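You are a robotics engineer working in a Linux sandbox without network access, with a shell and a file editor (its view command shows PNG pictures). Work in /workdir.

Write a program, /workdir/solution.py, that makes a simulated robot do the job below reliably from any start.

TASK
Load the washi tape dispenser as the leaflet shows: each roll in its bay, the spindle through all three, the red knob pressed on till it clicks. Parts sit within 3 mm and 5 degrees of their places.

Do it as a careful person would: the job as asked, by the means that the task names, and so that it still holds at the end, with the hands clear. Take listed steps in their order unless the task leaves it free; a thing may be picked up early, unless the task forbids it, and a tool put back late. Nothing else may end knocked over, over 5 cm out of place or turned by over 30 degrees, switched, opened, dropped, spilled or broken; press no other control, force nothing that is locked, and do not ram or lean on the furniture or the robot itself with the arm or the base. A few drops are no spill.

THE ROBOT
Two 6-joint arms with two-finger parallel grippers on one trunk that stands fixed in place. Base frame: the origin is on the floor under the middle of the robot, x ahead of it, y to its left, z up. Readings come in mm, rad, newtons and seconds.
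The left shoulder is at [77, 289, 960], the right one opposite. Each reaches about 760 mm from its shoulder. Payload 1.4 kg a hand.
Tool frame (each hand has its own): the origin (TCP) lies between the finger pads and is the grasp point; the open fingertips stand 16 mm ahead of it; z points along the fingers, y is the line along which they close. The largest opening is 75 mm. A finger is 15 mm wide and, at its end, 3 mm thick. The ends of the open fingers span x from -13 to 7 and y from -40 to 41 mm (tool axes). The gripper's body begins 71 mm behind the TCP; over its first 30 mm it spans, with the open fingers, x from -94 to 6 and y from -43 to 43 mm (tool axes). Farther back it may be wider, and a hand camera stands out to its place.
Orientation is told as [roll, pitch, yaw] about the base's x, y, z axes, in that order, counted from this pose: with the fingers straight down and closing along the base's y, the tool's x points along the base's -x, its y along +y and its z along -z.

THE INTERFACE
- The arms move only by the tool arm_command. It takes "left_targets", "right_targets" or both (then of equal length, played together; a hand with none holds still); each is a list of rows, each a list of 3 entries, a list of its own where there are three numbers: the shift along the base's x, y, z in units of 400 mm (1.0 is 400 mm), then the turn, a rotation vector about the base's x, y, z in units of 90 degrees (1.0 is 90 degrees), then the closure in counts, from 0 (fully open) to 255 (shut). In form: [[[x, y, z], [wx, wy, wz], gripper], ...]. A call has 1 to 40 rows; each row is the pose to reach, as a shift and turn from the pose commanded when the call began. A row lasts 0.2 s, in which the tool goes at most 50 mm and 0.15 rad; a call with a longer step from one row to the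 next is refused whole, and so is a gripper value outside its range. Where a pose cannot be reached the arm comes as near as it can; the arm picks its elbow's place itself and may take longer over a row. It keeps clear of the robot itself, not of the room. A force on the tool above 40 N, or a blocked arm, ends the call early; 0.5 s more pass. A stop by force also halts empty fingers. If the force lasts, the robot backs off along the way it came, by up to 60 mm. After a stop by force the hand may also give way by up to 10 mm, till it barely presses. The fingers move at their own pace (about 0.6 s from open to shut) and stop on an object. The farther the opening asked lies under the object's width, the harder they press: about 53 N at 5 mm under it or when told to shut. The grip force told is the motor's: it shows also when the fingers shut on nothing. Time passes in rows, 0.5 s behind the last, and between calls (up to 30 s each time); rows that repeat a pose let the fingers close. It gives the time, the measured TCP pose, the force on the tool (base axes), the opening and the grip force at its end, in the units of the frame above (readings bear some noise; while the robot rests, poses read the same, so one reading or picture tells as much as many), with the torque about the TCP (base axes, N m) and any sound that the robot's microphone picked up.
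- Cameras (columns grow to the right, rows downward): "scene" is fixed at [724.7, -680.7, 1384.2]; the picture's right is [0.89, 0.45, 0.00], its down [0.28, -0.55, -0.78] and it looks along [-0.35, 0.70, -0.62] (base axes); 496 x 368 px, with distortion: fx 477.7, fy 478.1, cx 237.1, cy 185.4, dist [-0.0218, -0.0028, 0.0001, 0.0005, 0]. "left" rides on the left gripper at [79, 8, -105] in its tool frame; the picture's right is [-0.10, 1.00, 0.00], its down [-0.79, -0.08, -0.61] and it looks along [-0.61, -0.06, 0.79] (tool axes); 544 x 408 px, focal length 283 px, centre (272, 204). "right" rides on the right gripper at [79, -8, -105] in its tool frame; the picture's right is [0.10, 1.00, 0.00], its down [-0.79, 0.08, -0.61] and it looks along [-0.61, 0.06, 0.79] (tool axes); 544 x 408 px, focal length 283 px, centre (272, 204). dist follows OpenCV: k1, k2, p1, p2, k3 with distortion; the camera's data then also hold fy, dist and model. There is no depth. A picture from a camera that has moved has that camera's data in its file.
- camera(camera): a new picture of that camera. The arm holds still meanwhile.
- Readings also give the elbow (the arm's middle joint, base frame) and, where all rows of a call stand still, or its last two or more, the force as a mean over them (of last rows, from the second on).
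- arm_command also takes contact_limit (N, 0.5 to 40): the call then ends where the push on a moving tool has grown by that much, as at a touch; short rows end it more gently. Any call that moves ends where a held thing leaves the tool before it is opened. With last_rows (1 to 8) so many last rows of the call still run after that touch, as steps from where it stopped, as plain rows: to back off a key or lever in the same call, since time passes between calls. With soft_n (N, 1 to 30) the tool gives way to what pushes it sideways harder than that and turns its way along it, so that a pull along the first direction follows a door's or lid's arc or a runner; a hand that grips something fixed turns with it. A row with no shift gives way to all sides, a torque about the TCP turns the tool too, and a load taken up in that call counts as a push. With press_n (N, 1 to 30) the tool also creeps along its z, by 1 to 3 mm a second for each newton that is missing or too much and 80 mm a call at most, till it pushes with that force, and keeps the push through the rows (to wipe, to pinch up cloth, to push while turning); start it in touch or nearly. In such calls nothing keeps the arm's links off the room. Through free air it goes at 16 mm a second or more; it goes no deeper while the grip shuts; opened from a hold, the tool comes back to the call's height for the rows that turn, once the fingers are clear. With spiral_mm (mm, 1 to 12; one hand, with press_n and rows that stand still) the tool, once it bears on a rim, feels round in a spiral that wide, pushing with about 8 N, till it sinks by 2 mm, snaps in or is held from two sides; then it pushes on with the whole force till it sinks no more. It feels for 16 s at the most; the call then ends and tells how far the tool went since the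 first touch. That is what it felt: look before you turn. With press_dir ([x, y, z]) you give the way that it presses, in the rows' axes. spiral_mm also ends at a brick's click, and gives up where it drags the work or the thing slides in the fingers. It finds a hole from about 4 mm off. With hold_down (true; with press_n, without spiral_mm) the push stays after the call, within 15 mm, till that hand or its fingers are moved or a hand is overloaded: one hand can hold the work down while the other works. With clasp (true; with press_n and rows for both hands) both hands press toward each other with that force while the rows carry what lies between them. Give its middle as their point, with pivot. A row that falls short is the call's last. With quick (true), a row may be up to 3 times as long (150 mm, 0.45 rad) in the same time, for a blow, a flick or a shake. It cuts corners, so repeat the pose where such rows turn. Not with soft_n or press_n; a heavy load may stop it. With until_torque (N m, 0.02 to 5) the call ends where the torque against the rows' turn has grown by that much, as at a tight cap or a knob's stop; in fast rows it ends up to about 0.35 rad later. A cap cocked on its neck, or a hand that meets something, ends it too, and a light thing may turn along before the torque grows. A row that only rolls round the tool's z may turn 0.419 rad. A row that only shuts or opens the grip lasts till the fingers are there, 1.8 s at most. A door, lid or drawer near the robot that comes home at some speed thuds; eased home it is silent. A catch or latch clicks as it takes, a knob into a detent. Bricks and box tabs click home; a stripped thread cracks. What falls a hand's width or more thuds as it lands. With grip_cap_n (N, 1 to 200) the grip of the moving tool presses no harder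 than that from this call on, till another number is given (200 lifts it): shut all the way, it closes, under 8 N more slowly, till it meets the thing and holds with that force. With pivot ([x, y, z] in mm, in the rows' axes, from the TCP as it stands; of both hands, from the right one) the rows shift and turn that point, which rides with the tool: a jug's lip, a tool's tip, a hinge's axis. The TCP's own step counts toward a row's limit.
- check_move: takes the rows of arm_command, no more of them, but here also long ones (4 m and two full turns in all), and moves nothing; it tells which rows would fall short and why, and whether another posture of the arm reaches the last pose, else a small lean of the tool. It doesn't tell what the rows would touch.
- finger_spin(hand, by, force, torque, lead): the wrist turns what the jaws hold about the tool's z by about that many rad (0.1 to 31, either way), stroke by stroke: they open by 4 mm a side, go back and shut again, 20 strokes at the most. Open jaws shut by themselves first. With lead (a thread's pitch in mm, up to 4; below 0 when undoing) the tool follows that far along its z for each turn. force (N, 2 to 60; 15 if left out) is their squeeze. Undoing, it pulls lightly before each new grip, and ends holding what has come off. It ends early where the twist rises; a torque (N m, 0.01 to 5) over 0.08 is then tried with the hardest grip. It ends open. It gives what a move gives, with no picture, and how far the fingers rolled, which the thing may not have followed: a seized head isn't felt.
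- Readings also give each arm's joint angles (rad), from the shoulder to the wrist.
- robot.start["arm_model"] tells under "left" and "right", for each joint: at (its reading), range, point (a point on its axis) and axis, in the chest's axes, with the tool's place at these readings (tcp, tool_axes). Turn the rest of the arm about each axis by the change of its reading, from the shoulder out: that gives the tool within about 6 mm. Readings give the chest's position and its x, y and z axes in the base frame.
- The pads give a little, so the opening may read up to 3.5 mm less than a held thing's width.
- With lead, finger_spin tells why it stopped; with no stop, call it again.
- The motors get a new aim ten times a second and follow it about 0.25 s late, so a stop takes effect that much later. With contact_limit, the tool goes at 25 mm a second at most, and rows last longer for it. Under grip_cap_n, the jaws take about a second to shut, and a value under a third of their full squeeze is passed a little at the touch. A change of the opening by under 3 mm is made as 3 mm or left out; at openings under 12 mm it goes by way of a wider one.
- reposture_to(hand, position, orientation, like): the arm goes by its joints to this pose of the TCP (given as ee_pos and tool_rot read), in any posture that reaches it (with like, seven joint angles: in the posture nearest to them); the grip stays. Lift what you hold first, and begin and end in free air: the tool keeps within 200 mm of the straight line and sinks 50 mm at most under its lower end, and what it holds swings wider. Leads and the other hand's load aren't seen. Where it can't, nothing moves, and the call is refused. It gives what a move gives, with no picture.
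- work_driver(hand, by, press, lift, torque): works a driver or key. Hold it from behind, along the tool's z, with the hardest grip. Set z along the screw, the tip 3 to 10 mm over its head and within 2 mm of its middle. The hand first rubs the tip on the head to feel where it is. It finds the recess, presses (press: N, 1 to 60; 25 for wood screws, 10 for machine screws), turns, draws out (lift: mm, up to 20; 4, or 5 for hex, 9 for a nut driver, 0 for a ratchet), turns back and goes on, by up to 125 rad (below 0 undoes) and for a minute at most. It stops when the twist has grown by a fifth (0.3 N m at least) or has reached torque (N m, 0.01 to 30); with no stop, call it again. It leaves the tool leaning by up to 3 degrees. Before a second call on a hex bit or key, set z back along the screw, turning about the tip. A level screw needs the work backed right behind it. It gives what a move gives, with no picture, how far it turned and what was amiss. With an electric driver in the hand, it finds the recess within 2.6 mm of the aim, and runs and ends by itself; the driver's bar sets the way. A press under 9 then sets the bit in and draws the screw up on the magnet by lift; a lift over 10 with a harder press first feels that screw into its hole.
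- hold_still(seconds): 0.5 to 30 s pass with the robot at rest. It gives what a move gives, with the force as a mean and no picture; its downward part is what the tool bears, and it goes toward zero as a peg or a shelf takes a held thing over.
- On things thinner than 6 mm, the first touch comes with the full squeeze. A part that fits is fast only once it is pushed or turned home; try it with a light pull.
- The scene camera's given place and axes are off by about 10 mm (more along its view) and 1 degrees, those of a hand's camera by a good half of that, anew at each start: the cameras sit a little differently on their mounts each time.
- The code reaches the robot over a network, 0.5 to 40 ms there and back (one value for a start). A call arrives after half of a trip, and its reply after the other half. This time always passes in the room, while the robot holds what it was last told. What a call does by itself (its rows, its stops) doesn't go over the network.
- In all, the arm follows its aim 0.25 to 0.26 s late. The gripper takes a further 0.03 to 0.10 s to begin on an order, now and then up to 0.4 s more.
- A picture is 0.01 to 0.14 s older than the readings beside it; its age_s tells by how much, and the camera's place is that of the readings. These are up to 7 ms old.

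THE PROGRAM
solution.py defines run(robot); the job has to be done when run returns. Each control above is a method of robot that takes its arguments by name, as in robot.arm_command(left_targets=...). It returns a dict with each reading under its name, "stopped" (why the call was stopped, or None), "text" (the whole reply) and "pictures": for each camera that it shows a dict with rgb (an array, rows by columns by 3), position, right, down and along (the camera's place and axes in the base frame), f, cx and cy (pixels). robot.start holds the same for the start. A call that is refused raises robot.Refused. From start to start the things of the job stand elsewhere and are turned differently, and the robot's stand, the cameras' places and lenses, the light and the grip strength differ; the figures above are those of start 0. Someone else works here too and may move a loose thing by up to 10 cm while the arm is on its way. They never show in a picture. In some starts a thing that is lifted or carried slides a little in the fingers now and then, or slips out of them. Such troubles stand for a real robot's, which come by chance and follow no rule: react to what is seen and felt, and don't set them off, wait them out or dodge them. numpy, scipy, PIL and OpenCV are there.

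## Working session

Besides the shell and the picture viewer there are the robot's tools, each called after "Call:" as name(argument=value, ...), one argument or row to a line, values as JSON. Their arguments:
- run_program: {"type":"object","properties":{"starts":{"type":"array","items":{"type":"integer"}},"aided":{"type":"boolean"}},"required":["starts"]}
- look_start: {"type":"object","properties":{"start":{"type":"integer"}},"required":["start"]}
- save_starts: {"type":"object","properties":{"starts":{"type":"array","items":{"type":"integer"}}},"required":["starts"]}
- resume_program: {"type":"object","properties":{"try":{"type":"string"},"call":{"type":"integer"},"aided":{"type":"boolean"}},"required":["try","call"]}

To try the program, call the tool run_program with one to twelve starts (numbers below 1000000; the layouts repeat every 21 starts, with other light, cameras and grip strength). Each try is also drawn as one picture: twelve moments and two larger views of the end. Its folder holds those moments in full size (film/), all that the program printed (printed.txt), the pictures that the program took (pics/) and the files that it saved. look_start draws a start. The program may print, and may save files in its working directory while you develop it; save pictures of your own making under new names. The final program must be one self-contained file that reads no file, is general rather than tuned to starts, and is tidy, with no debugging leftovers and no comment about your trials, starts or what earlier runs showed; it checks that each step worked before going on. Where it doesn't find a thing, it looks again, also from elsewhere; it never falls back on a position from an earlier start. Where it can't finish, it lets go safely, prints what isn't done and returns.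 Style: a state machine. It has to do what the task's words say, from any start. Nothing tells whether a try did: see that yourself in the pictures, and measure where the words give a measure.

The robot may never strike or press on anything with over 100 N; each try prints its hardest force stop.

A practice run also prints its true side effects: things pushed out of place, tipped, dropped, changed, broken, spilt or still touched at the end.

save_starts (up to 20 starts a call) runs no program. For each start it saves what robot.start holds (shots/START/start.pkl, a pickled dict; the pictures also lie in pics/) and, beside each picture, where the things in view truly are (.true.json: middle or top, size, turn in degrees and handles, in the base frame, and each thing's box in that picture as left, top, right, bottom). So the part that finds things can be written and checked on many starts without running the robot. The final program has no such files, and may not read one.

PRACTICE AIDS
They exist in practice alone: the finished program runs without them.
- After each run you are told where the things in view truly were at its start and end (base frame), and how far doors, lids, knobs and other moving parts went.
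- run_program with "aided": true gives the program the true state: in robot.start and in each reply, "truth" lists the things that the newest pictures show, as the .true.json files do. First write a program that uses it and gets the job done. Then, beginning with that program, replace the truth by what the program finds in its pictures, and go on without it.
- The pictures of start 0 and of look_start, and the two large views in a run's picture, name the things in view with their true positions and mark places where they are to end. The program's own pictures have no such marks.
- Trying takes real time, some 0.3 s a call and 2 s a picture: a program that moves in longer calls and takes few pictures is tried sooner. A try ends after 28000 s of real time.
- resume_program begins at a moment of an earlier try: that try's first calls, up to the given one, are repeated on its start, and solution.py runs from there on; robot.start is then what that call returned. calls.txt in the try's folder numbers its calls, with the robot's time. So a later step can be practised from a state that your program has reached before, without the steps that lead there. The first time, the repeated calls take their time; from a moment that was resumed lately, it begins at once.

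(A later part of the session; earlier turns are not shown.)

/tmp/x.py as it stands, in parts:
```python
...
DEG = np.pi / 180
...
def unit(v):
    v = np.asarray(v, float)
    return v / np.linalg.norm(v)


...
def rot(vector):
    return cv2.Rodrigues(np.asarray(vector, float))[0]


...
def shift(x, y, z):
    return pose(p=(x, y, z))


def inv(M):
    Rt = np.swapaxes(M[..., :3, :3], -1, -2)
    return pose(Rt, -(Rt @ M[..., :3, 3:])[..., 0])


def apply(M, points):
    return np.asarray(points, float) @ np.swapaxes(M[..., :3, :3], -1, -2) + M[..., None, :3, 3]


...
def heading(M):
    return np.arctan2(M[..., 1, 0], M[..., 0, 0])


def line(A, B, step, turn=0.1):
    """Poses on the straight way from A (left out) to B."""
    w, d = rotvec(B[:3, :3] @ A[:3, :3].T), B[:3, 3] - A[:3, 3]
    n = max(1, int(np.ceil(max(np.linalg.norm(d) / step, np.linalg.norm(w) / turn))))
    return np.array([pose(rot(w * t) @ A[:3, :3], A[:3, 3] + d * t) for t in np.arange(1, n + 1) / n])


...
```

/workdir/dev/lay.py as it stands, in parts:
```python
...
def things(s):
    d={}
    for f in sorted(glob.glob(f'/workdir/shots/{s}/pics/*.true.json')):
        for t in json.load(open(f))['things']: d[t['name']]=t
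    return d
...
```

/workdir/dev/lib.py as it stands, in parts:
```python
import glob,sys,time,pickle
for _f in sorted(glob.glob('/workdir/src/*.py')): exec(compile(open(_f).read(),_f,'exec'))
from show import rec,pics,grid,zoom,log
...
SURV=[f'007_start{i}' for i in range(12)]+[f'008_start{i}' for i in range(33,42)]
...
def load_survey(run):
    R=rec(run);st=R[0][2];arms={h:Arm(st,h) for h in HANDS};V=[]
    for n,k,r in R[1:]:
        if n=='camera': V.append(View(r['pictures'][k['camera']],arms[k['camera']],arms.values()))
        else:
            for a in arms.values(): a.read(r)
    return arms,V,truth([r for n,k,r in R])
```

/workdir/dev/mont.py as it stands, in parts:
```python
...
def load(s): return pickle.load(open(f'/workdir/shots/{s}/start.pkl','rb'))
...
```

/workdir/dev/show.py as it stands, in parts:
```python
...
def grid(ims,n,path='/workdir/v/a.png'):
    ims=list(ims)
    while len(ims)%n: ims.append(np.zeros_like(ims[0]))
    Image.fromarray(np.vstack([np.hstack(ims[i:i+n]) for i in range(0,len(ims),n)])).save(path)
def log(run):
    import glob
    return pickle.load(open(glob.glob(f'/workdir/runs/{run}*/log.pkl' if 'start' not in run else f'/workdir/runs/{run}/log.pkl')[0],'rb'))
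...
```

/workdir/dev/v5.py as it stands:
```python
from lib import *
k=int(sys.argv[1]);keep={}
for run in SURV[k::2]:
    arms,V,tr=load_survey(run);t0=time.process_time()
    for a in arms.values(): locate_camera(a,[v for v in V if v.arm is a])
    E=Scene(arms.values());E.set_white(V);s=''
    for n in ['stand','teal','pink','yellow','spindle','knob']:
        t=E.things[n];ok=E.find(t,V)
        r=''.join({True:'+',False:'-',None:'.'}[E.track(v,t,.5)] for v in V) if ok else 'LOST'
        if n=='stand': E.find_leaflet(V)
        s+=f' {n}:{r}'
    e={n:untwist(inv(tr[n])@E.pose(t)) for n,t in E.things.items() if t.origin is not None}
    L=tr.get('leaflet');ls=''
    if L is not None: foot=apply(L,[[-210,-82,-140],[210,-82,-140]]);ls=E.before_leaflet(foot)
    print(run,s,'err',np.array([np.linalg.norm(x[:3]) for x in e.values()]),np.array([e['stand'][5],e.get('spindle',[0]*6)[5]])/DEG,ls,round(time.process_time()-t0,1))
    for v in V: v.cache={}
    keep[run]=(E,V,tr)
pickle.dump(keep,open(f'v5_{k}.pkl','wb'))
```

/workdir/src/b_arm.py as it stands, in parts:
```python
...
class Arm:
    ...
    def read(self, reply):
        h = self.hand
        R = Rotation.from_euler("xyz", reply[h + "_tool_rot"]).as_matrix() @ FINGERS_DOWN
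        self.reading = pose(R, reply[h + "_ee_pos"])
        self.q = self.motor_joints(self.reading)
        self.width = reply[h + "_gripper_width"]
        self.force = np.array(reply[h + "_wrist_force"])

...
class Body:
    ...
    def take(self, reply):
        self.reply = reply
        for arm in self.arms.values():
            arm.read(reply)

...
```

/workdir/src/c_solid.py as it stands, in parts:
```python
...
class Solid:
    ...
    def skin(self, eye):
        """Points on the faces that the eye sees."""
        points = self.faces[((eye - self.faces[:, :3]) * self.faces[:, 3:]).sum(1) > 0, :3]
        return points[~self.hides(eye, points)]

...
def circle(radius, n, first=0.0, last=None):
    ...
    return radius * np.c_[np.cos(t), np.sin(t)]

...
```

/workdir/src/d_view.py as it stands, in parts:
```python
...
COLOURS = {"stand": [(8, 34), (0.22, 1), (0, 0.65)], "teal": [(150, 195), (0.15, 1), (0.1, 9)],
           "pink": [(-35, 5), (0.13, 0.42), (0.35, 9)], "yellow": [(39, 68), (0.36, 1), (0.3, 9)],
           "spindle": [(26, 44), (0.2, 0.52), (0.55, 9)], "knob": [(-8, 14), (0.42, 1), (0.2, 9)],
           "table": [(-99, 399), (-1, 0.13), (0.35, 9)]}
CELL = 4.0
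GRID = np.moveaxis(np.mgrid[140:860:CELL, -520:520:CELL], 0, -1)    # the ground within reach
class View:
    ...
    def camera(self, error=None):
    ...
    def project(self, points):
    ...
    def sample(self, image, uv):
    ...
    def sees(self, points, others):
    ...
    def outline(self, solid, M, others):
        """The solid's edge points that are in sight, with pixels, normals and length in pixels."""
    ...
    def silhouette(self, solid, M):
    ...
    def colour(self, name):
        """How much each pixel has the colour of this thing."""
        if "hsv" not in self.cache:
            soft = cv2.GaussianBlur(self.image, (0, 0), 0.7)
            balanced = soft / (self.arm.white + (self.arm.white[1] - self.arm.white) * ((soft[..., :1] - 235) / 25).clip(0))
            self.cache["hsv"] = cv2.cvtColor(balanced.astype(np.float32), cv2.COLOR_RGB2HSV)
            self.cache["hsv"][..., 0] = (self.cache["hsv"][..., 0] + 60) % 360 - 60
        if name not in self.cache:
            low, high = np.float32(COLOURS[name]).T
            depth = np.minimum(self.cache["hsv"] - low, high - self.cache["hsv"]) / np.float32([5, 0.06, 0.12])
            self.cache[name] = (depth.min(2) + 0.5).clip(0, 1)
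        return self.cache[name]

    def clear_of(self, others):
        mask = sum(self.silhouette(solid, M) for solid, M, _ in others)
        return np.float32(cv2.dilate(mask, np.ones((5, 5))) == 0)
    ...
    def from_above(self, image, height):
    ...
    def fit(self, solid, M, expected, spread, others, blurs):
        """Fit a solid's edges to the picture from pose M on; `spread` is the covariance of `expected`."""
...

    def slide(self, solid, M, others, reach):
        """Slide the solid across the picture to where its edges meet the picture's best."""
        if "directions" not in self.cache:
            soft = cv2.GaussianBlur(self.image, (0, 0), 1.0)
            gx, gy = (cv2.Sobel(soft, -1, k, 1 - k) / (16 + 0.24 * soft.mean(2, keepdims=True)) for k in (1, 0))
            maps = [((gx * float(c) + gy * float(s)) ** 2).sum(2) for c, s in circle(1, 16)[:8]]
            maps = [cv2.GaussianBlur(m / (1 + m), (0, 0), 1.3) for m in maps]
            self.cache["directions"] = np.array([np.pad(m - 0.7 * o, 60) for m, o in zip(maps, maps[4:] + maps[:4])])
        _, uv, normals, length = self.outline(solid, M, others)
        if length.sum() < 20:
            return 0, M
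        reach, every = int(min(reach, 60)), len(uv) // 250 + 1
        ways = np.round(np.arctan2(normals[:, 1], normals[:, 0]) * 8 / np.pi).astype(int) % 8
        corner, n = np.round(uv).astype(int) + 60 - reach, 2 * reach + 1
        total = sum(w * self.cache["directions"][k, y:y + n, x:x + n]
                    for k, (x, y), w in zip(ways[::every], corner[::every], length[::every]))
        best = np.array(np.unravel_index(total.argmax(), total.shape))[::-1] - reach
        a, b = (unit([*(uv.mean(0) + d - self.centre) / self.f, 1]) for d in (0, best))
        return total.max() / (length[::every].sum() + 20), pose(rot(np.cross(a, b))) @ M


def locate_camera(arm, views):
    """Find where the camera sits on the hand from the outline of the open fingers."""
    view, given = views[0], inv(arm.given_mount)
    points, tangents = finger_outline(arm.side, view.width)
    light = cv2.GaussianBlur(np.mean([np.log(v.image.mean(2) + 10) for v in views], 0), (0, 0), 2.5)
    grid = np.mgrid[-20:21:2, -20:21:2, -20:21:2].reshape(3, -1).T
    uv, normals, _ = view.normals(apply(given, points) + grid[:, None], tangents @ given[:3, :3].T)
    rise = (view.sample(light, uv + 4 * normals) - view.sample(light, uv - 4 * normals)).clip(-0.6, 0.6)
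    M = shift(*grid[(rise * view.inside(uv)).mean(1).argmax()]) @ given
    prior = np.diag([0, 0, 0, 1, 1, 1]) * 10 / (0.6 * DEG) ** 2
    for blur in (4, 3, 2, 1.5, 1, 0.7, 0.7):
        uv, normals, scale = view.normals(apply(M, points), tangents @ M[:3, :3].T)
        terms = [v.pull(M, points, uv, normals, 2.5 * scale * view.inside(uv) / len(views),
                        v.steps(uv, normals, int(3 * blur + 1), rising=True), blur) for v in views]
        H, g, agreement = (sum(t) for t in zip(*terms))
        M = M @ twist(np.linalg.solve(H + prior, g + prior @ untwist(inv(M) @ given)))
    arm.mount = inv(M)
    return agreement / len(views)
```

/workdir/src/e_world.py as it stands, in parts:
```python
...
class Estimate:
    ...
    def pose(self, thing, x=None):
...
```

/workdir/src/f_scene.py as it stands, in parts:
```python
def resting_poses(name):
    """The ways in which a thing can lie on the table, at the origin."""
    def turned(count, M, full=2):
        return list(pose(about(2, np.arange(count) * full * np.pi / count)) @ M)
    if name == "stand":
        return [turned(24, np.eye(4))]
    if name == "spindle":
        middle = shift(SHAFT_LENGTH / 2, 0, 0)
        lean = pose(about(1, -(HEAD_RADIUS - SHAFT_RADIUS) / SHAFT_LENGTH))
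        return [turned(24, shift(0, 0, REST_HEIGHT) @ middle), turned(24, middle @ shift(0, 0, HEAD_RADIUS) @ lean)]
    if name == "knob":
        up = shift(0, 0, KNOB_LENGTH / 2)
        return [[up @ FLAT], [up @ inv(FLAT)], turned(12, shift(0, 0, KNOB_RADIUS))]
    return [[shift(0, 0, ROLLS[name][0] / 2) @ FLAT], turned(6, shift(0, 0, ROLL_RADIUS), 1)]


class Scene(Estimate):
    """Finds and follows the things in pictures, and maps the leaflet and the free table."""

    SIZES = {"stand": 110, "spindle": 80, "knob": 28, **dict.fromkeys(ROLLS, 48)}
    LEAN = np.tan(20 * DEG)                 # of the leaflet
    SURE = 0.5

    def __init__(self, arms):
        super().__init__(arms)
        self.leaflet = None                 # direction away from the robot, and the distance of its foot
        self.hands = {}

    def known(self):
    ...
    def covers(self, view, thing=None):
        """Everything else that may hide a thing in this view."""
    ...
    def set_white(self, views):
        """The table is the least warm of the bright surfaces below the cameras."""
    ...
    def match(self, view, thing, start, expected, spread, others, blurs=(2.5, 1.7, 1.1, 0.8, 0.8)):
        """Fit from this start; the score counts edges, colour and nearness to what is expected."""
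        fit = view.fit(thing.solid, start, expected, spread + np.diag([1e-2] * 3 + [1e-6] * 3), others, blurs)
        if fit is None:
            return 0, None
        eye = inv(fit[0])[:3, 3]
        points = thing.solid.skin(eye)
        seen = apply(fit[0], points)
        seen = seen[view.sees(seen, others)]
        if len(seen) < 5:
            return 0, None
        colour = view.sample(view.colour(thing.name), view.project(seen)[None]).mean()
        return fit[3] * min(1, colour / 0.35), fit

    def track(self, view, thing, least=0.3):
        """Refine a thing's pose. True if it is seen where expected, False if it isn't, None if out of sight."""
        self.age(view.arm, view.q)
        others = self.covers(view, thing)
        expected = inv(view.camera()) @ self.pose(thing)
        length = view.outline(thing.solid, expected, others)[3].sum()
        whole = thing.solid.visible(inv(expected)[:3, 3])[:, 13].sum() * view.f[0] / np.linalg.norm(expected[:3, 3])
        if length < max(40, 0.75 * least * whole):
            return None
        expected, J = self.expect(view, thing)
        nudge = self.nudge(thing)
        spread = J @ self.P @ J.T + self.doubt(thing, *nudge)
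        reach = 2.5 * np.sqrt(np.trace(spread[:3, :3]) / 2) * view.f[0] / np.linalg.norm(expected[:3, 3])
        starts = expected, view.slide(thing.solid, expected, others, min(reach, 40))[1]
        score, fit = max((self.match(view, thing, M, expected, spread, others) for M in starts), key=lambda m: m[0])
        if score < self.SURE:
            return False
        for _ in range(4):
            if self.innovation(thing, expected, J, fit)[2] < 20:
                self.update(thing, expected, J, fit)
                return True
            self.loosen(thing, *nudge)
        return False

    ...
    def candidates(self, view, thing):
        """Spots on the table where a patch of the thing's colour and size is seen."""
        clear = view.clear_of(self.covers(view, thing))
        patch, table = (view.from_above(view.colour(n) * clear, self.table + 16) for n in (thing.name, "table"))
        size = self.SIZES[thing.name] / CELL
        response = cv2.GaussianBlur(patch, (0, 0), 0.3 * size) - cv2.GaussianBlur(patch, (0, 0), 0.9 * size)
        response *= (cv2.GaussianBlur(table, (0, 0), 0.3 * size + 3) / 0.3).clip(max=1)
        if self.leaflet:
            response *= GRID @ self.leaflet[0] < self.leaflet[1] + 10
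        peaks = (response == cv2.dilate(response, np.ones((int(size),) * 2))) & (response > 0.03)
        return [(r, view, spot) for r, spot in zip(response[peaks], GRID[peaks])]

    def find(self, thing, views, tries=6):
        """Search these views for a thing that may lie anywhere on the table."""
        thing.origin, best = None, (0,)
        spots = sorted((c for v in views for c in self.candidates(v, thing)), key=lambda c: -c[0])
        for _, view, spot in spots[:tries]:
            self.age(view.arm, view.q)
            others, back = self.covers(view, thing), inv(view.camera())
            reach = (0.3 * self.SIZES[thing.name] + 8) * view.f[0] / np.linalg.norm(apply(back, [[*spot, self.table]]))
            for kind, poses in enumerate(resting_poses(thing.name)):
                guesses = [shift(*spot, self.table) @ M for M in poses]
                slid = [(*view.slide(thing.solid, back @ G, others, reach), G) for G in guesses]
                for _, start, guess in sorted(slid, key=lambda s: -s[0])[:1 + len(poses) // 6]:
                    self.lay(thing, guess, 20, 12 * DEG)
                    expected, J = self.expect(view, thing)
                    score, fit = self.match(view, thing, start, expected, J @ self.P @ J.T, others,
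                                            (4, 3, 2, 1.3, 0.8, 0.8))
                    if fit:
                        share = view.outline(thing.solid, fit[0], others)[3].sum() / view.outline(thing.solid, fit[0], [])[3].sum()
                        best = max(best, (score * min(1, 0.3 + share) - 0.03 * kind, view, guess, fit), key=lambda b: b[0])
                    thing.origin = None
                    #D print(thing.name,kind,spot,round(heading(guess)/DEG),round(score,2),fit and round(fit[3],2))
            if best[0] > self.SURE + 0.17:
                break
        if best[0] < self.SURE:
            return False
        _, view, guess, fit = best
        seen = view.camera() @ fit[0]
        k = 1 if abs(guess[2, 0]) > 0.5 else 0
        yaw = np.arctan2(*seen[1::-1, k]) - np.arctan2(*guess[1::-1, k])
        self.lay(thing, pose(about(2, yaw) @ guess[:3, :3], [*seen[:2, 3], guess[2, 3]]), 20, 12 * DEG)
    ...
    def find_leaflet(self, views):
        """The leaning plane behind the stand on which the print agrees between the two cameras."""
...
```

View /workdir/v/a.png

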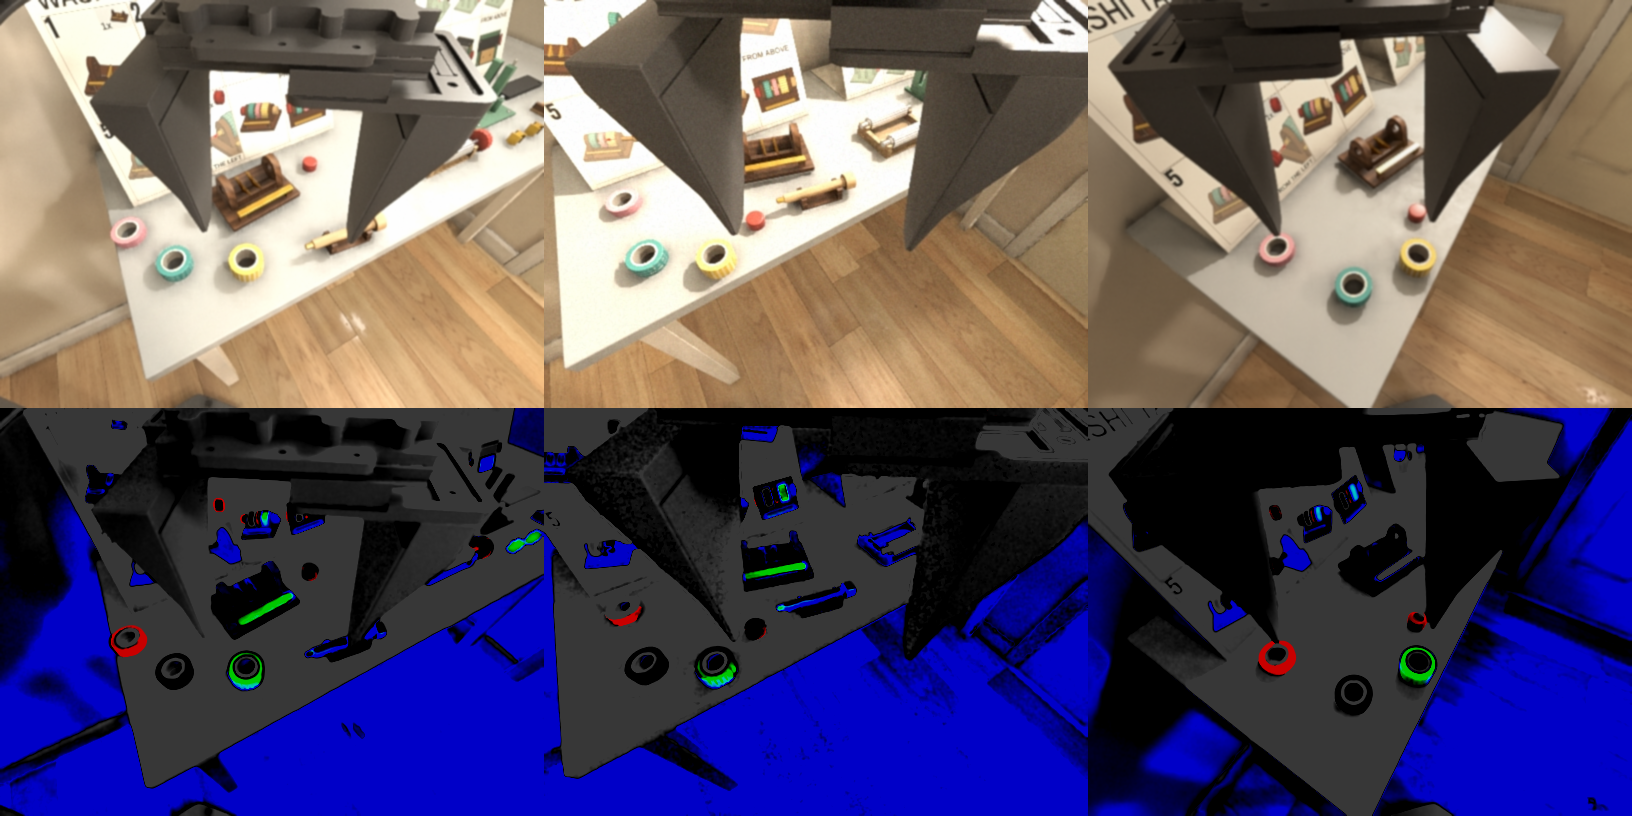

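```bash
cd /workdir; python3 - <<'E'
s=open('src/d_view.py').read()
old=s[s.index('        if "hsv" not in self.cache:'):s.index("        return self.cache[name]")]
new='''        if "hsv" not in self.cache:
            soft = cv2.GaussianBlur(self.image, (0, 0), 0.7)
            glare = ((soft[..., :1] - 235) / 15).clip(0, 1)
            hsv = cv2.cvtColor(np.float32(soft / self.arm.white), cv2.COLOR_RGB2HSV)
            hsv[..., 0] = (hsv[..., 0] + 60) % 360 - 60
            self.cache["hsv"] = hsv, glare
        if name not in self.cache:
            (hsv, glare), (low, high) = self.cache["hsv"], np.float32(COLOURS[name]).T
            if name != "table":             # glare pales a colour and turns it toward yellow
                low, high = low * (1 - glare * np.float32([0, 0.4, 0])), high + glare * np.float32([25, 0, 0])
            depth = np.minimum(hsv - low, high - hsv) / np.float32([5, 0.06, 0.12])
            self.cache[name] = (depth.min(2) + 0.5).clip(0, 1)
'''
s=s.replace(old,new)
open('src/d_view.py','w').write(s)
s=open('src/f_scene.py').read()
s=s.replace('''        if self.leaflet:
            response *= GRID @ self.leaflet[0] < self.leaflet[1] + 10
''','''        response *= self.inland > -10
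''')
s=s.replace('''        self.hands = {}
''','''        self.inland = np.full(GRID.shape[:2], 999.0)        # distance from the edge of the table
        self.open = np.full(GRID.shape[:2], 999.0)          # distance from things that aren't the job's
        self.hands = {}
''')
s+='''
    def map_table(self, views):
        """The table is the plain grey area round the stand; what else stands on it is clutter."""
        grey = seen = 0
        for v in views:
            clear = v.clear_of(self.covers(v))
            soft = cv2.GaussianBlur(np.log(v.image.mean(2) + 20), (0, 0), 1)
            plain = np.hypot(cv2.Sobel(soft, -1, 1, 0), cv2.Sobel(soft, -1, 0, 1)) < 0.4
            grey = grey + v.from_above(v.colour("table") * plain * clear, self.table)
            seen = seen + v.from_above(clear, self.table)
        before = GRID @ self.leaflet[0] < self.leaflet[1]
        free = cv2.morphologyEx(np.uint8((grey > 0.45 * seen + 0.2) & before), cv2.MORPH_OPEN, np.ones((3, 3)))
        _, labels = cv2.connectedComponents(free)
        near = np.linalg.norm(GRID - self.pose(self.stand)[:2, 3], axis=2) < 200
        sizes = np.bincount(labels[near & (labels > 0)], minlength=1)
        top = np.zeros_like(free)
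        cv2.fillConvexPoly(top, cv2.convexHull(cv2.findNonZero(np.uint8(sizes.take(labels, mode="clip") * free > 0.15 * sizes.max()) * np.uint8(labels < len(sizes)))), 1)
        self.inland = distance_from(top == 0) - distance_from(top > 0)
        clutter = (self.inland > 12) & (grey < 0.4 * seen) & (seen > 0.5)
        self.open = distance_from(cv2.morphologyEx(np.uint8(clutter), cv2.MORPH_OPEN, np.ones((3, 3))) > 0)
'''
s=s.replace('''class Scene(Estimate):''','''def distance_from(cells):
    return CELL * cv2.distanceTransform(np.uint8(~cells), cv2.DIST_L2, 5).clip(max=250)


class Scene(Estimate):''')
open('src/f_scene.py','w').write(s)
s=open('dev/v5.py').read()
s=s.replace("if n=='stand': E.find_leaflet(V)","if n=='stand': E.find_leaflet(V);E.map_table(V)").replace("    e={n","    E.map_table(V);e={n")
open('dev/v5.py','w').write(s)
E
cd dev; export OMP_NUM_THREADS=1 OPENBLAS_NUM_THREADS=1; python3 v5.py 0 > o1 & python3 v5.py 1 >o2; wait; cat o1 o2 | awk '{print $1,$3,$4,$5,$6,$7,$9,$10,$11,$12,$13,$14,$15}'
cat > v6.py <<'E'
from lib import *
K={**pickle.load(open('v5_0.pkl','rb')),**pickle.load(open('v5_1.pkl','rb'))};ims=[]
for run in SURV:
    E,V,tr=K[run];a=w=0
    for v in V:
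        c=v.clear_of(E.covers(v)[:2]);a=a+v.from_above(v.image*c[...,None],E.table);w=w+v.from_above(c,E.table)
    im=(a/(w[...,None]+1e-3)).astype(np.uint8);im[np.abs(E.inland)<5]=[0,255,0];im[E.open<1]=[255,0,255]
    ims.append(cv2.resize(im[::-1,::-1],None,fx=1.5,fy=1.5))
grid(ims,5)
E
python3 v6.py
```

```text
007_start0 teal:++++.. pink:++++.. yellow:++.+.. spindle:LOST knob:++++.. [15.7 14.6 14.6 17. 15.8] [-0.1 0.
007_start2 teal:++.... pink:+.++.. yellow:++.+.. spindle:LOST knob:++++++ [10. 12.7 9.8 11.2 11.2] [-0.2 0.
007_start4 teal:++++.. pink:++.... yellow:++++.+ spindle:..-+-- knob:.+++.. [ 9.7 10.8 13. 10.4 108.5 9.5]
007_start6 teal:.+++.. pink:++++.. yellow:++++.. spindle:LOST knob:++.... [11. 8.9 9.3 11. 12.2] [-1.1 0.
007_start8 teal:++++.+ pink:.+++++ yellow:++.+.. spindle:LOST knob:++++.. [12.4 10.7 14.1 12.8 12.4] [-0.9 0.
007_start10 teal:+.++++ pink:++++.+ yellow:+.++++ spindle:-++++. knob:.+++.+ [ 16. 19.7 19.9 17.5 203.8 21.4]
008_start33 teal:++++.. pink:++.... yellow:++++.. spindle:LOST knob:.+++++ [5.1 4.1 4.5 5.5 6.6] [-0.6 0.
008_start35 teal:++++.+ pink:.+++.+ yellow:++++++ spindle:LOST knob:.+++.. [5.9 6.7 5.5 4.5 5.3] [-0.1 0.
008_start37 teal:++++.+ pink:++.+.. yellow:++.... spindle:LOST knob:.+++++ [11.4 13. 13.7 14.7 11.2] [-0.2 0.
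008_start39 teal:++++.. pink:++++.. yellow:++++.. spindle:.+---- knob:++.... [ 9.3 11.4 12.8 9.2 79.6 13.6]
008_start41 teal:++++.. pink:++.+.. yellow:++++.. spindle:..-+-+ knob:.+-+++ [ 14. 16.9 20. 14.1 220.1 14.1]
007_start1 teal:++.+.. pink:+-.+.. yellow:+-++.. spindle:LOST knob:.+.+.+ [11.7 15.3 16.3 12.2 9.9] [0.1 0.
007_start3 teal:LOST pink:+-+-.. yellow:LOST spindle:.++++. knob:++++.. [ 6.4 10.6 6.3 7.2] [0.1 0.6]
007_start5 teal:++++.. pink:++.... yellow:++++.. spindle:LOST knob:.+++.. [5.6 5.7 8.6 6. 6.5] [-0.6 0.
007_start7 teal:.+++.+ pink:++++.. yellow:++.+.. spindle:++++.. knob:++++.. [4.3 3.4 3.8 3. 3.9 4. ]
007_start9 teal:++++.. pink:++++.+ yellow:++++.. spindle:+++++. knob:++++.+ [14.6 15.3 13. 13.2 18. 12. ]
007_start11 teal:++.... pink:++++.. yellow:+.++.. spindle:LOST knob:++.... [4.8 8.2 7.1 6. 8.8] [0.4 0.
008_start34 teal:++++.. pink:++.... yellow:++.+.. spindle:.+-+-- knob:++.... [ 8.2 8.9 11.3 10.9 271. 10.5]
008_start36 teal:++.+.. pink:++.... yellow:++.... spindle:LOST knob:++.... [3.8 4.5 4.5 4. 3.4] [0.4 0.
008_start38 teal:.+++++ pink:+.++++ yellow:++++.. spindle:++---. knob:++++.. [ 17.3 18.8 16.7 17.1 199.9 16.8]
008_start40 teal:++++.. pink:++.+.. yellow:++++.. spindle:..-+-- knob:+.++.+ [ 6.2 7.3 8.3 6.1 317. 7.2]
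```

View /workdir/v/a.png

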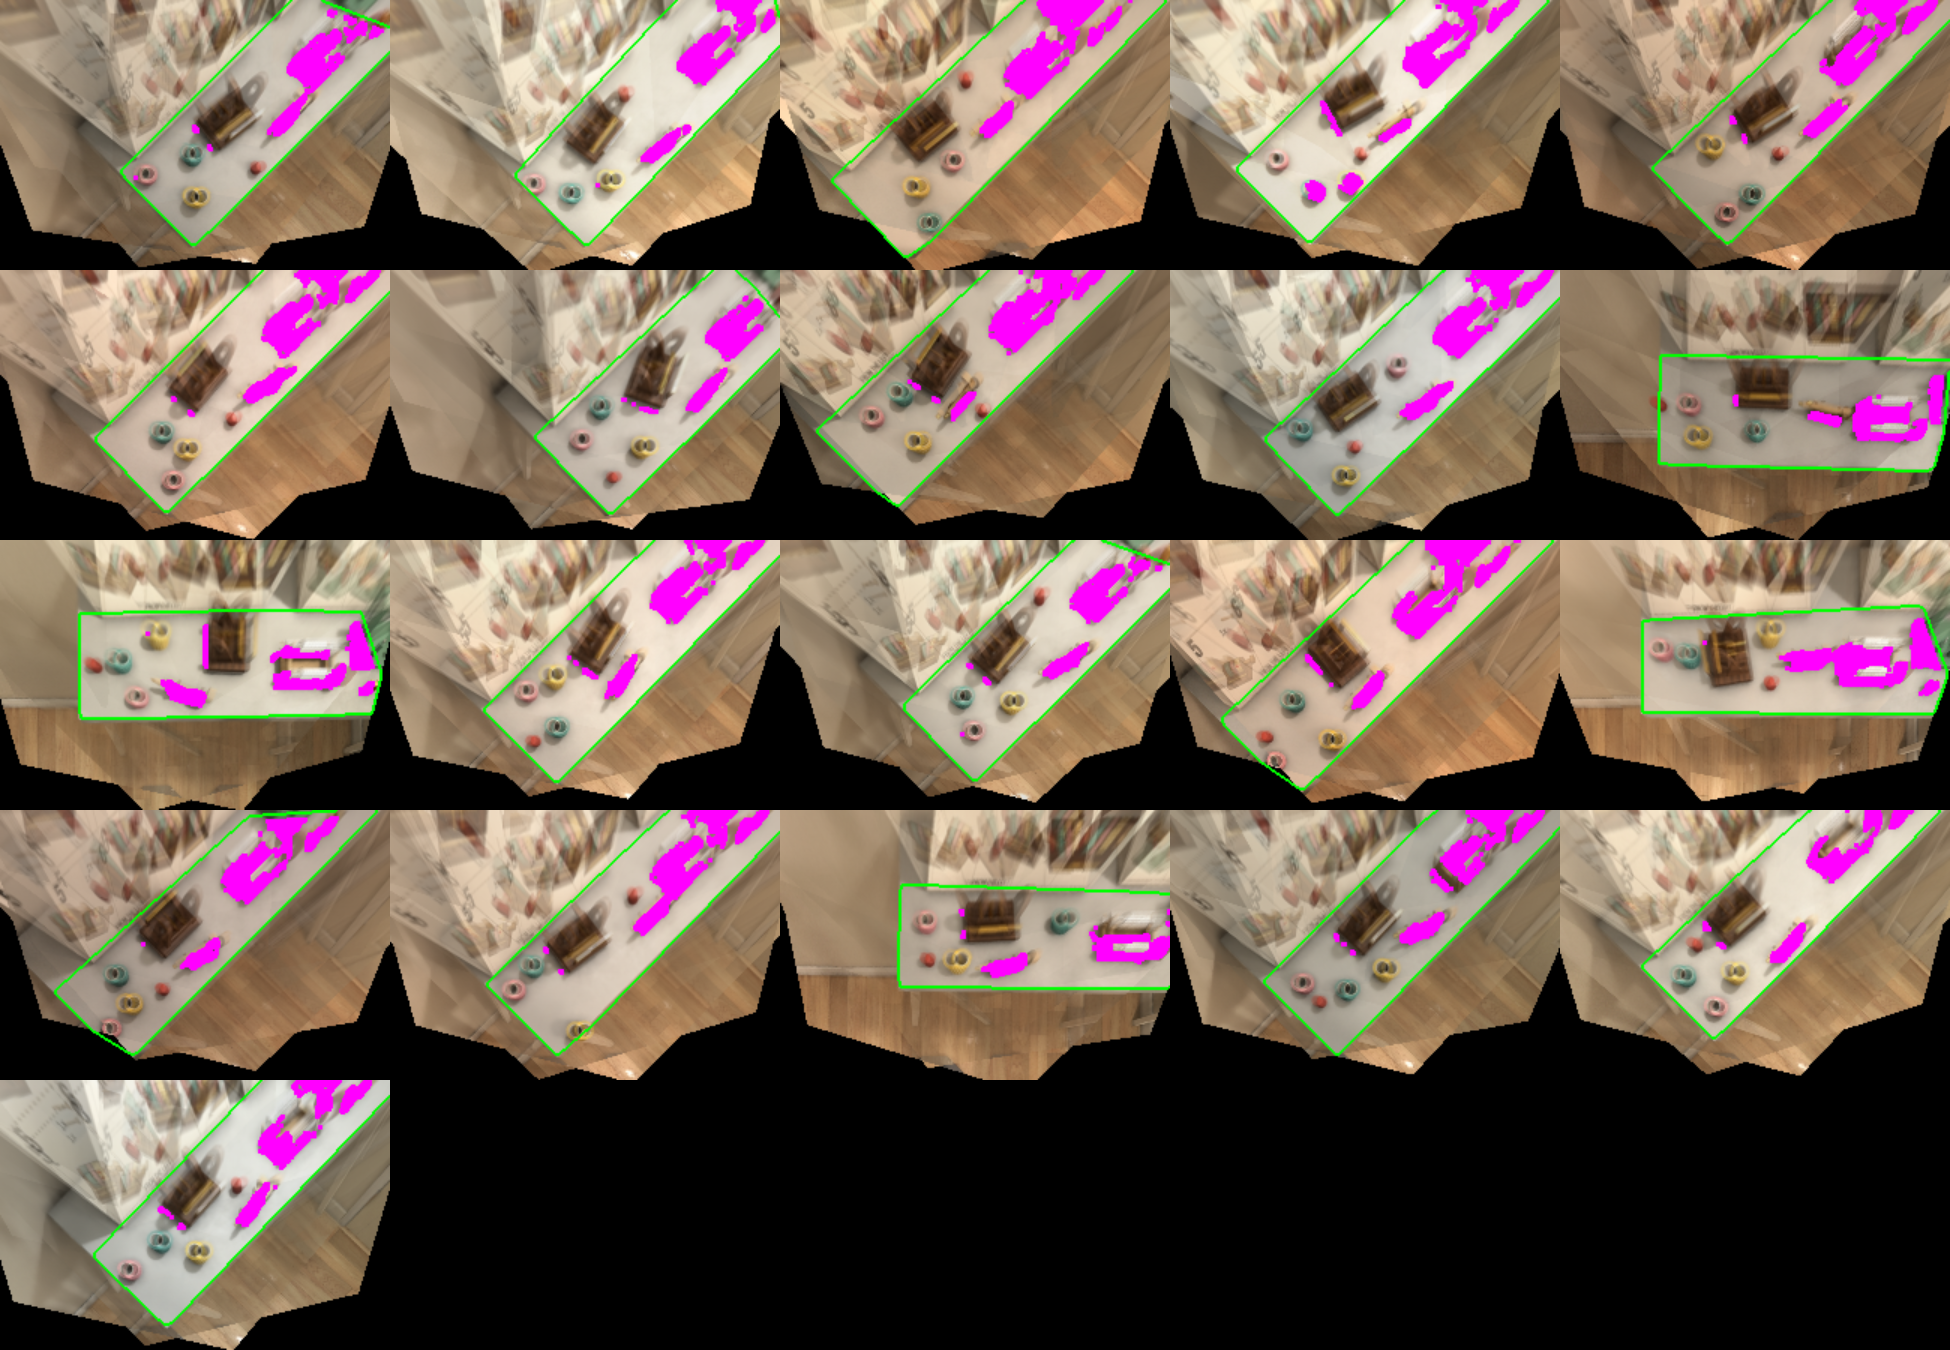

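```bash
cd /workdir; python3 - <<'E'
s=open('src/d_view.py').read()
old=s[s.index('    def slide(self'):s.index("def locate_camera")]
new='''    def patch(self, thing, M, others):
        """Pixels of points on the thing's faces that are in sight."""
        points = apply(M, thing.solid.skin(inv(M)[:3, 3]))
        return self.project(points[self.sees(points, others)])

    def slide(self, thing, M, others, reach):
        """Slide a thing across the picture to where its edges and its colour meet the picture's best."""
        if "directions" not in self.cache:
            soft = cv2.GaussianBlur(self.image, (0, 0), 1.0)
            gx, gy = (cv2.Sobel(soft, -1, k, 1 - k) / (16 + 0.24 * soft.mean(2, keepdims=True)) for k in (1, 0))
            maps = [((gx * float(c) + gy * float(s)) ** 2).sum(2) for c, s in circle(1, 16)[:8]]
            maps = [cv2.GaussianBlur(m / (1 + m), (0, 0), 1.3) for m in maps]
            self.cache["directions"] = [np.pad(m - 0.7 * o, 60) for m, o in zip(maps, maps[4:] + maps[:4])]
        _, uv, normals, length = self.outline(thing.solid, M, others)
        patch, reach = self.patch(thing, M, others), int(min(reach, 60))
        if length.sum() < 20 or len(patch) < 5:
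            return 0, M

        def window(image, pixel):
            x, y = np.round(pixel).astype(int) + 60
            return image[y - reach:y + reach + 1, x - reach:x + reach + 1]
        ways = np.round(np.arctan2(normals[:, 1], normals[:, 0]) * 8 / np.pi).astype(int) % 8
        some, colour = range(0, len(uv), len(uv) // 200 + 1), np.pad(self.colour(thing.name), 60)
        total = sum(length[i] * window(self.cache["directions"][ways[i]], uv[i]) for i in some) / (length[some].sum() + 20)
        total *= 0.1 + np.mean([window(colour, p) for p in patch[::len(patch) // 60 + 1]], 0)
        best = np.array(np.unravel_index(total.argmax(), total.shape))[::-1] - reach
        a, b = (unit([*(uv.mean(0) + d - self.centre) / self.f, 1]) for d in (0, best))
        return total.max(), pose(rot(np.cross(a, b))) @ M


'''
s=s.replace(old,new)
open('src/d_view.py','w').write(s)
s=open('src/f_scene.py').read()
s=s.replace("view.slide(thing.solid,","view.slide(thing,")
old=s[s.index("        eye = inv(fit[0])"):s.index("        return fit[3] * min")]
s=s.replace(old,'''        patch = view.patch(thing, fit[0], others)
        colour = view.sample(view.colour(thing.name), patch[None]).mean() if len(patch) > 4 else 0
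''')
s=s.replace("turned(24, shift(0, 0, REST_HEIGHT) @ middle)","turned(36, shift(0, 0, REST_HEIGHT) @ middle)")
open('src/f_scene.py','w').write(s)
s=open('dev/lib.py').read()
s=s.replace("open(_f).read(),","open(_f).read().replace('#D ','' if os.environ.get('D') else '#'),").replace("import glob,","import os,glob,")
open('dev/lib.py','w').write(s)
E
cd dev; export OMP_NUM_THREADS=1 OPENBLAS_NUM_THREADS=1; cat > v7.py <<'E'
from lib import *
K={**pickle.load(open('v5_0.pkl','rb')),**pickle.load(open('v5_1.pkl','rb'))}
for a in sys.argv[1:]:
    run,n=a.split(':');E,V,tr=K[run];print(run,tr[n][:3,3],heading(tr[n])/DEG);print(E.find(E.things[n],V))
E
D=1 python3 v7.py 007_start0:spindle 007_start3:teal | cut -c1-80 | head -60
```

```text
007_start0 [ 585.7 -272.9  764. ] -43.0
spindle 0 [ 684. -316.] 0 0.36 0.36
spindle 0 [ 684. -316.] -20 0.38 0.38
spindle 0 [ 684. -316.] -10 0.36 0.36
spindle 0 [ 684. -316.] 160 0.46 0.46
spindle 0 [ 684. -316.] 150 0.52 0.52
spindle 0 [ 684. -316.] 120 0.48 0.48
spindle 0 [ 684. -316.] 10 0.38 0.38
spindle 1 [ 684. -316.] 0 0.37 0.37
spindle 1 [ 684. -316.] 150 0.43 0.5
spindle 1 [ 684. -316.] -15 0.36 0.36
spindle 1 [ 684. -316.] 180 0.4 0.4
spindle 1 [ 684. -316.] 15 0.36 0.36
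spindle 0 [ 688. -320.] 120 0.38 0.38
spindle 0 [ 688. -320.] 150 0.4 0.54
spindle 0 [ 688. -320.] -10 0.32 0.32
spindle 0 [ 688. -320.] 160 0.45 0.45
spindle 0 [ 688. -320.] -20 0.42 0.45
spindle 0 [ 688. -320.] 110 0.46 0.46
spindle 0 [ 688. -320.] -30 0.35 0.43
spindle 1 [ 688. -320.] 0 0.33 0.33
spindle 1 [ 688. -320.] 150 0.36 0.55
spindle 1 [ 688. -320.] 120 0.41 0.41
spindle 1 [ 688. -320.] -15 0.36 0.36
spindle 1 [ 688. -320.] 165 0.43 0.43
spindle 0 [ 688. -312.] 130 0.42 0.42
spindle 0 [ 688. -312.] 120 0.37 0.37
spindle 0 [ 688. -312.] 140 0.34 0.58
spindle 0 [ 688. -312.] -60 0.36 0.36
spindle 0 [ 688. -312.] -50 0.36 0.36
spindle 0 [ 688. -312.] 110 0.38 0.38
spindle 0 [ 688. -312.] -40 0.31 0.31
spindle 1 [ 688. -312.] 135 0.41 0.41
spindle 1 [ 688. -312.] -45 0.41 0.41
spindle 1 [ 688. -312.] -60 0.36 0.36
spindle 1 [ 688. -312.] 120 0.35 0.35
spindle 1 [ 688. -312.] 150 0.4 0.4
spindle 0 [ 412. -224.] 140 0.3 0.3
spindle 0 [ 412. -224.] -50 0.31 0.31
spindle 0 [ 412. -224.] 130 0.29 0.29
spindle 0 [ 412. -224.] -140 0.17 0.17
spindle 0 [ 412. -224.] -130 0.13 0.13
spindle 0 [ 412. -224.] 50 0.24 0.24
spindle 0 [ 412. -224.] 80 0.33 0.33
spindle 1 [ 412. -224.] 135 0.3 0.3
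spindle 1 [ 412. -224.] -45 0.31 0.31
spindle 1 [ 412. -224.] 90 0.32 0.32
spindle 1 [ 412. -224.] -135 0.22 0.22
spindle 1 [ 412. -224.] 60 0.23 0.23
spindle 0 [ 356. -160.] -50 0.4 0.4
spindle 0 [ 356. -160.] 140 0.38 0.38
spindle 0 [ 356. -160.] 130 0.37 0.37
spindle 0 [ 356. -160.] -150 0.24 0.24
spindle 0 [ 356. -160.] -40 0.4 0.4
spindle 0 [ 356. -160.] -140 0.19 0.21
spindle 0 [ 356. -160.] 60 0.36 0.36
spindle 1 [ 356. -160.] -45 0.41 0.41
spindle 1 [ 356. -160.] 135 0.25 0.25
spindle 1 [ 356. -160.] 180 0.15 0.15
spindle 1 [ 356. -160.] 165 0.08 0.08
```

```bash
cd /workdir; python3 - <<'E'
s=open('src/f_scene.py').read()
old=s[s.index("        patch, table = (view.from_above"):s.index("        peaks = (response")]
new='''        patch, table = (view.from_above(view.colour(n) * clear, self.table + 20) for n in (thing.name, "table"))
        length, width = np.array(self.SIZES[thing.name]) / CELL
        size, n = (length + width) / 2, int(length)
        cells, response = np.moveaxis(np.mgrid[-n:n + 1, -n:n + 1], 0, -1), 0
        for c, s in circle(1, 24)[:1 if length == width else 12]:
            u, v = cells @ [c, s] / length, cells @ [-s, c] / width
            core = (u * u + v * v < 0.3) if length == width else (np.abs(u) < 0.5) & (np.abs(v) < 0.5)
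            rim = (cv2.dilate(np.uint8(core), np.ones((9, 9))) > 0) & ~core
            response = np.maximum(response, cv2.filter2D(patch, -1, core / core.sum() - 1.3 * rim / rim.sum()))
        response *= (cv2.GaussianBlur(table, (0, 0), 0.3 * size + 3) / 0.25).clip(max=1) * (self.inland > -10)
'''
s=s.replace(old,new).replace("(response > 0.03)","(response > 0.08)")
s=s.replace('''SIZES = {"stand": 110, "spindle": 80, "knob": 28, **dict.fromkeys(ROLLS, 48)}''','''SIZES = {"stand": (120, 120), "spindle": (125, 15), "knob": (30, 30), **dict.fromkeys(ROLLS, (50, 50))}''')
s=s.replace("(0.3 * self.SIZES[thing.name] + 8)","(0.2 * self.SIZES[thing.name][0] + 8)")
s=s.replace('''        return fit[3] * min(1, colour / 0.35), fit''','''        mask = view.silhouette(thing.solid, fit[0])
        around = cv2.dilate(mask, np.ones((11, 11))) > cv2.dilate(mask, np.ones((3, 3)))
        outside = view.colour(thing.name)[around].mean()
        #D LOG.append((thing.name,view,fit[0],fit[3],colour,outside))
        return fit[3] * min(1, colour / 0.35), fit''')
s=s.replace("                    #D print(thing.name,kind,spot,round(heading(guess)/DEG),round(score,2),fit and round(fit[3],2))\n","")
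open('src/f_scene.py','w').write(s)
E
cd dev; export OMP_NUM_THREADS=1 OPENBLAS_NUM_THREADS=1; echo "LOG=[]" >> lib.py; cat > v7.py <<'E'
from lib import *
k=int(sys.argv[1]);O=pickle.load(open('v2.pkl','rb'));F=[]
for run in SURV[k::2]:
    arms,V,tr=load_survey(run)
    for a in arms.values(): locate_camera(a,[v for v in V if v.arm is a])
    E=Scene(arms.values());E.set_white(V);E.find(E.stand,V);[E.track(v,E.stand) for v in V];E.find_leaflet(V);E.map_table(V)
    C=E.pose(E.stand)@inv(tr['stand']);E.SURE=2;LOG.clear();S=E.pose(E.stand)
    for n,t in E.things.items():
        E.find(t,V,10)
        if n=='stand': E.lay(t,S,1,.01)
    for n,v,M,e,ci,co in LOG:
        W=v.camera()@M;T=C@tr[n];d=np.linalg.norm(W[:3,3]-T[:3,3]);a=np.degrees(np.arccos(np.clip(W[:3,0]@T[:3,0],-1,1)))
        F.append((run,n,d,a,e,ci,co))
pickle.dump(F,open(f'v7_{k}.pkl','wb'))
E
D=1 python3 v7.py 0 & D=1 python3 v7.py 1; wait
cat > v8.py <<'E'
from lib import *
F=pickle.load(open('v7_0.pkl','rb'))+pickle.load(open('v7_1.pkl','rb'));ims=[]
for n in['stand','teal','pink','yellow','spindle','knob']:
    im=np.full((330,330,3),255,np.uint8)
    for k in range(1,10): cv2.line(im,(30*k,0),(30*k,330),(225,)*3);cv2.line(im,(0,30*k),(330,30*k),(225,)*3)
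    runs=set()
    for r,m,d,a,e,ci,co in F:
        if m==n:
            ok=d<9 and(a<5 or n=='knob' and a>175);runs|={r} if ok else set()
            cv2.circle(im,(int(e*300),int(300-(ci-co)*300)),2,(0,170,0) if ok else (0,0,255) if d<25 or n=='stand' and d<60 or n=='spindle' and d<125 and a>170 else(255,0,0),-1)
    cv2.putText(im,f'{n} {len(runs)}',(5,20),0,.6,(0,0,0));ims.append(im)
grid(ims,6)
E
python3 v8.py
```

```text
(no output)
```

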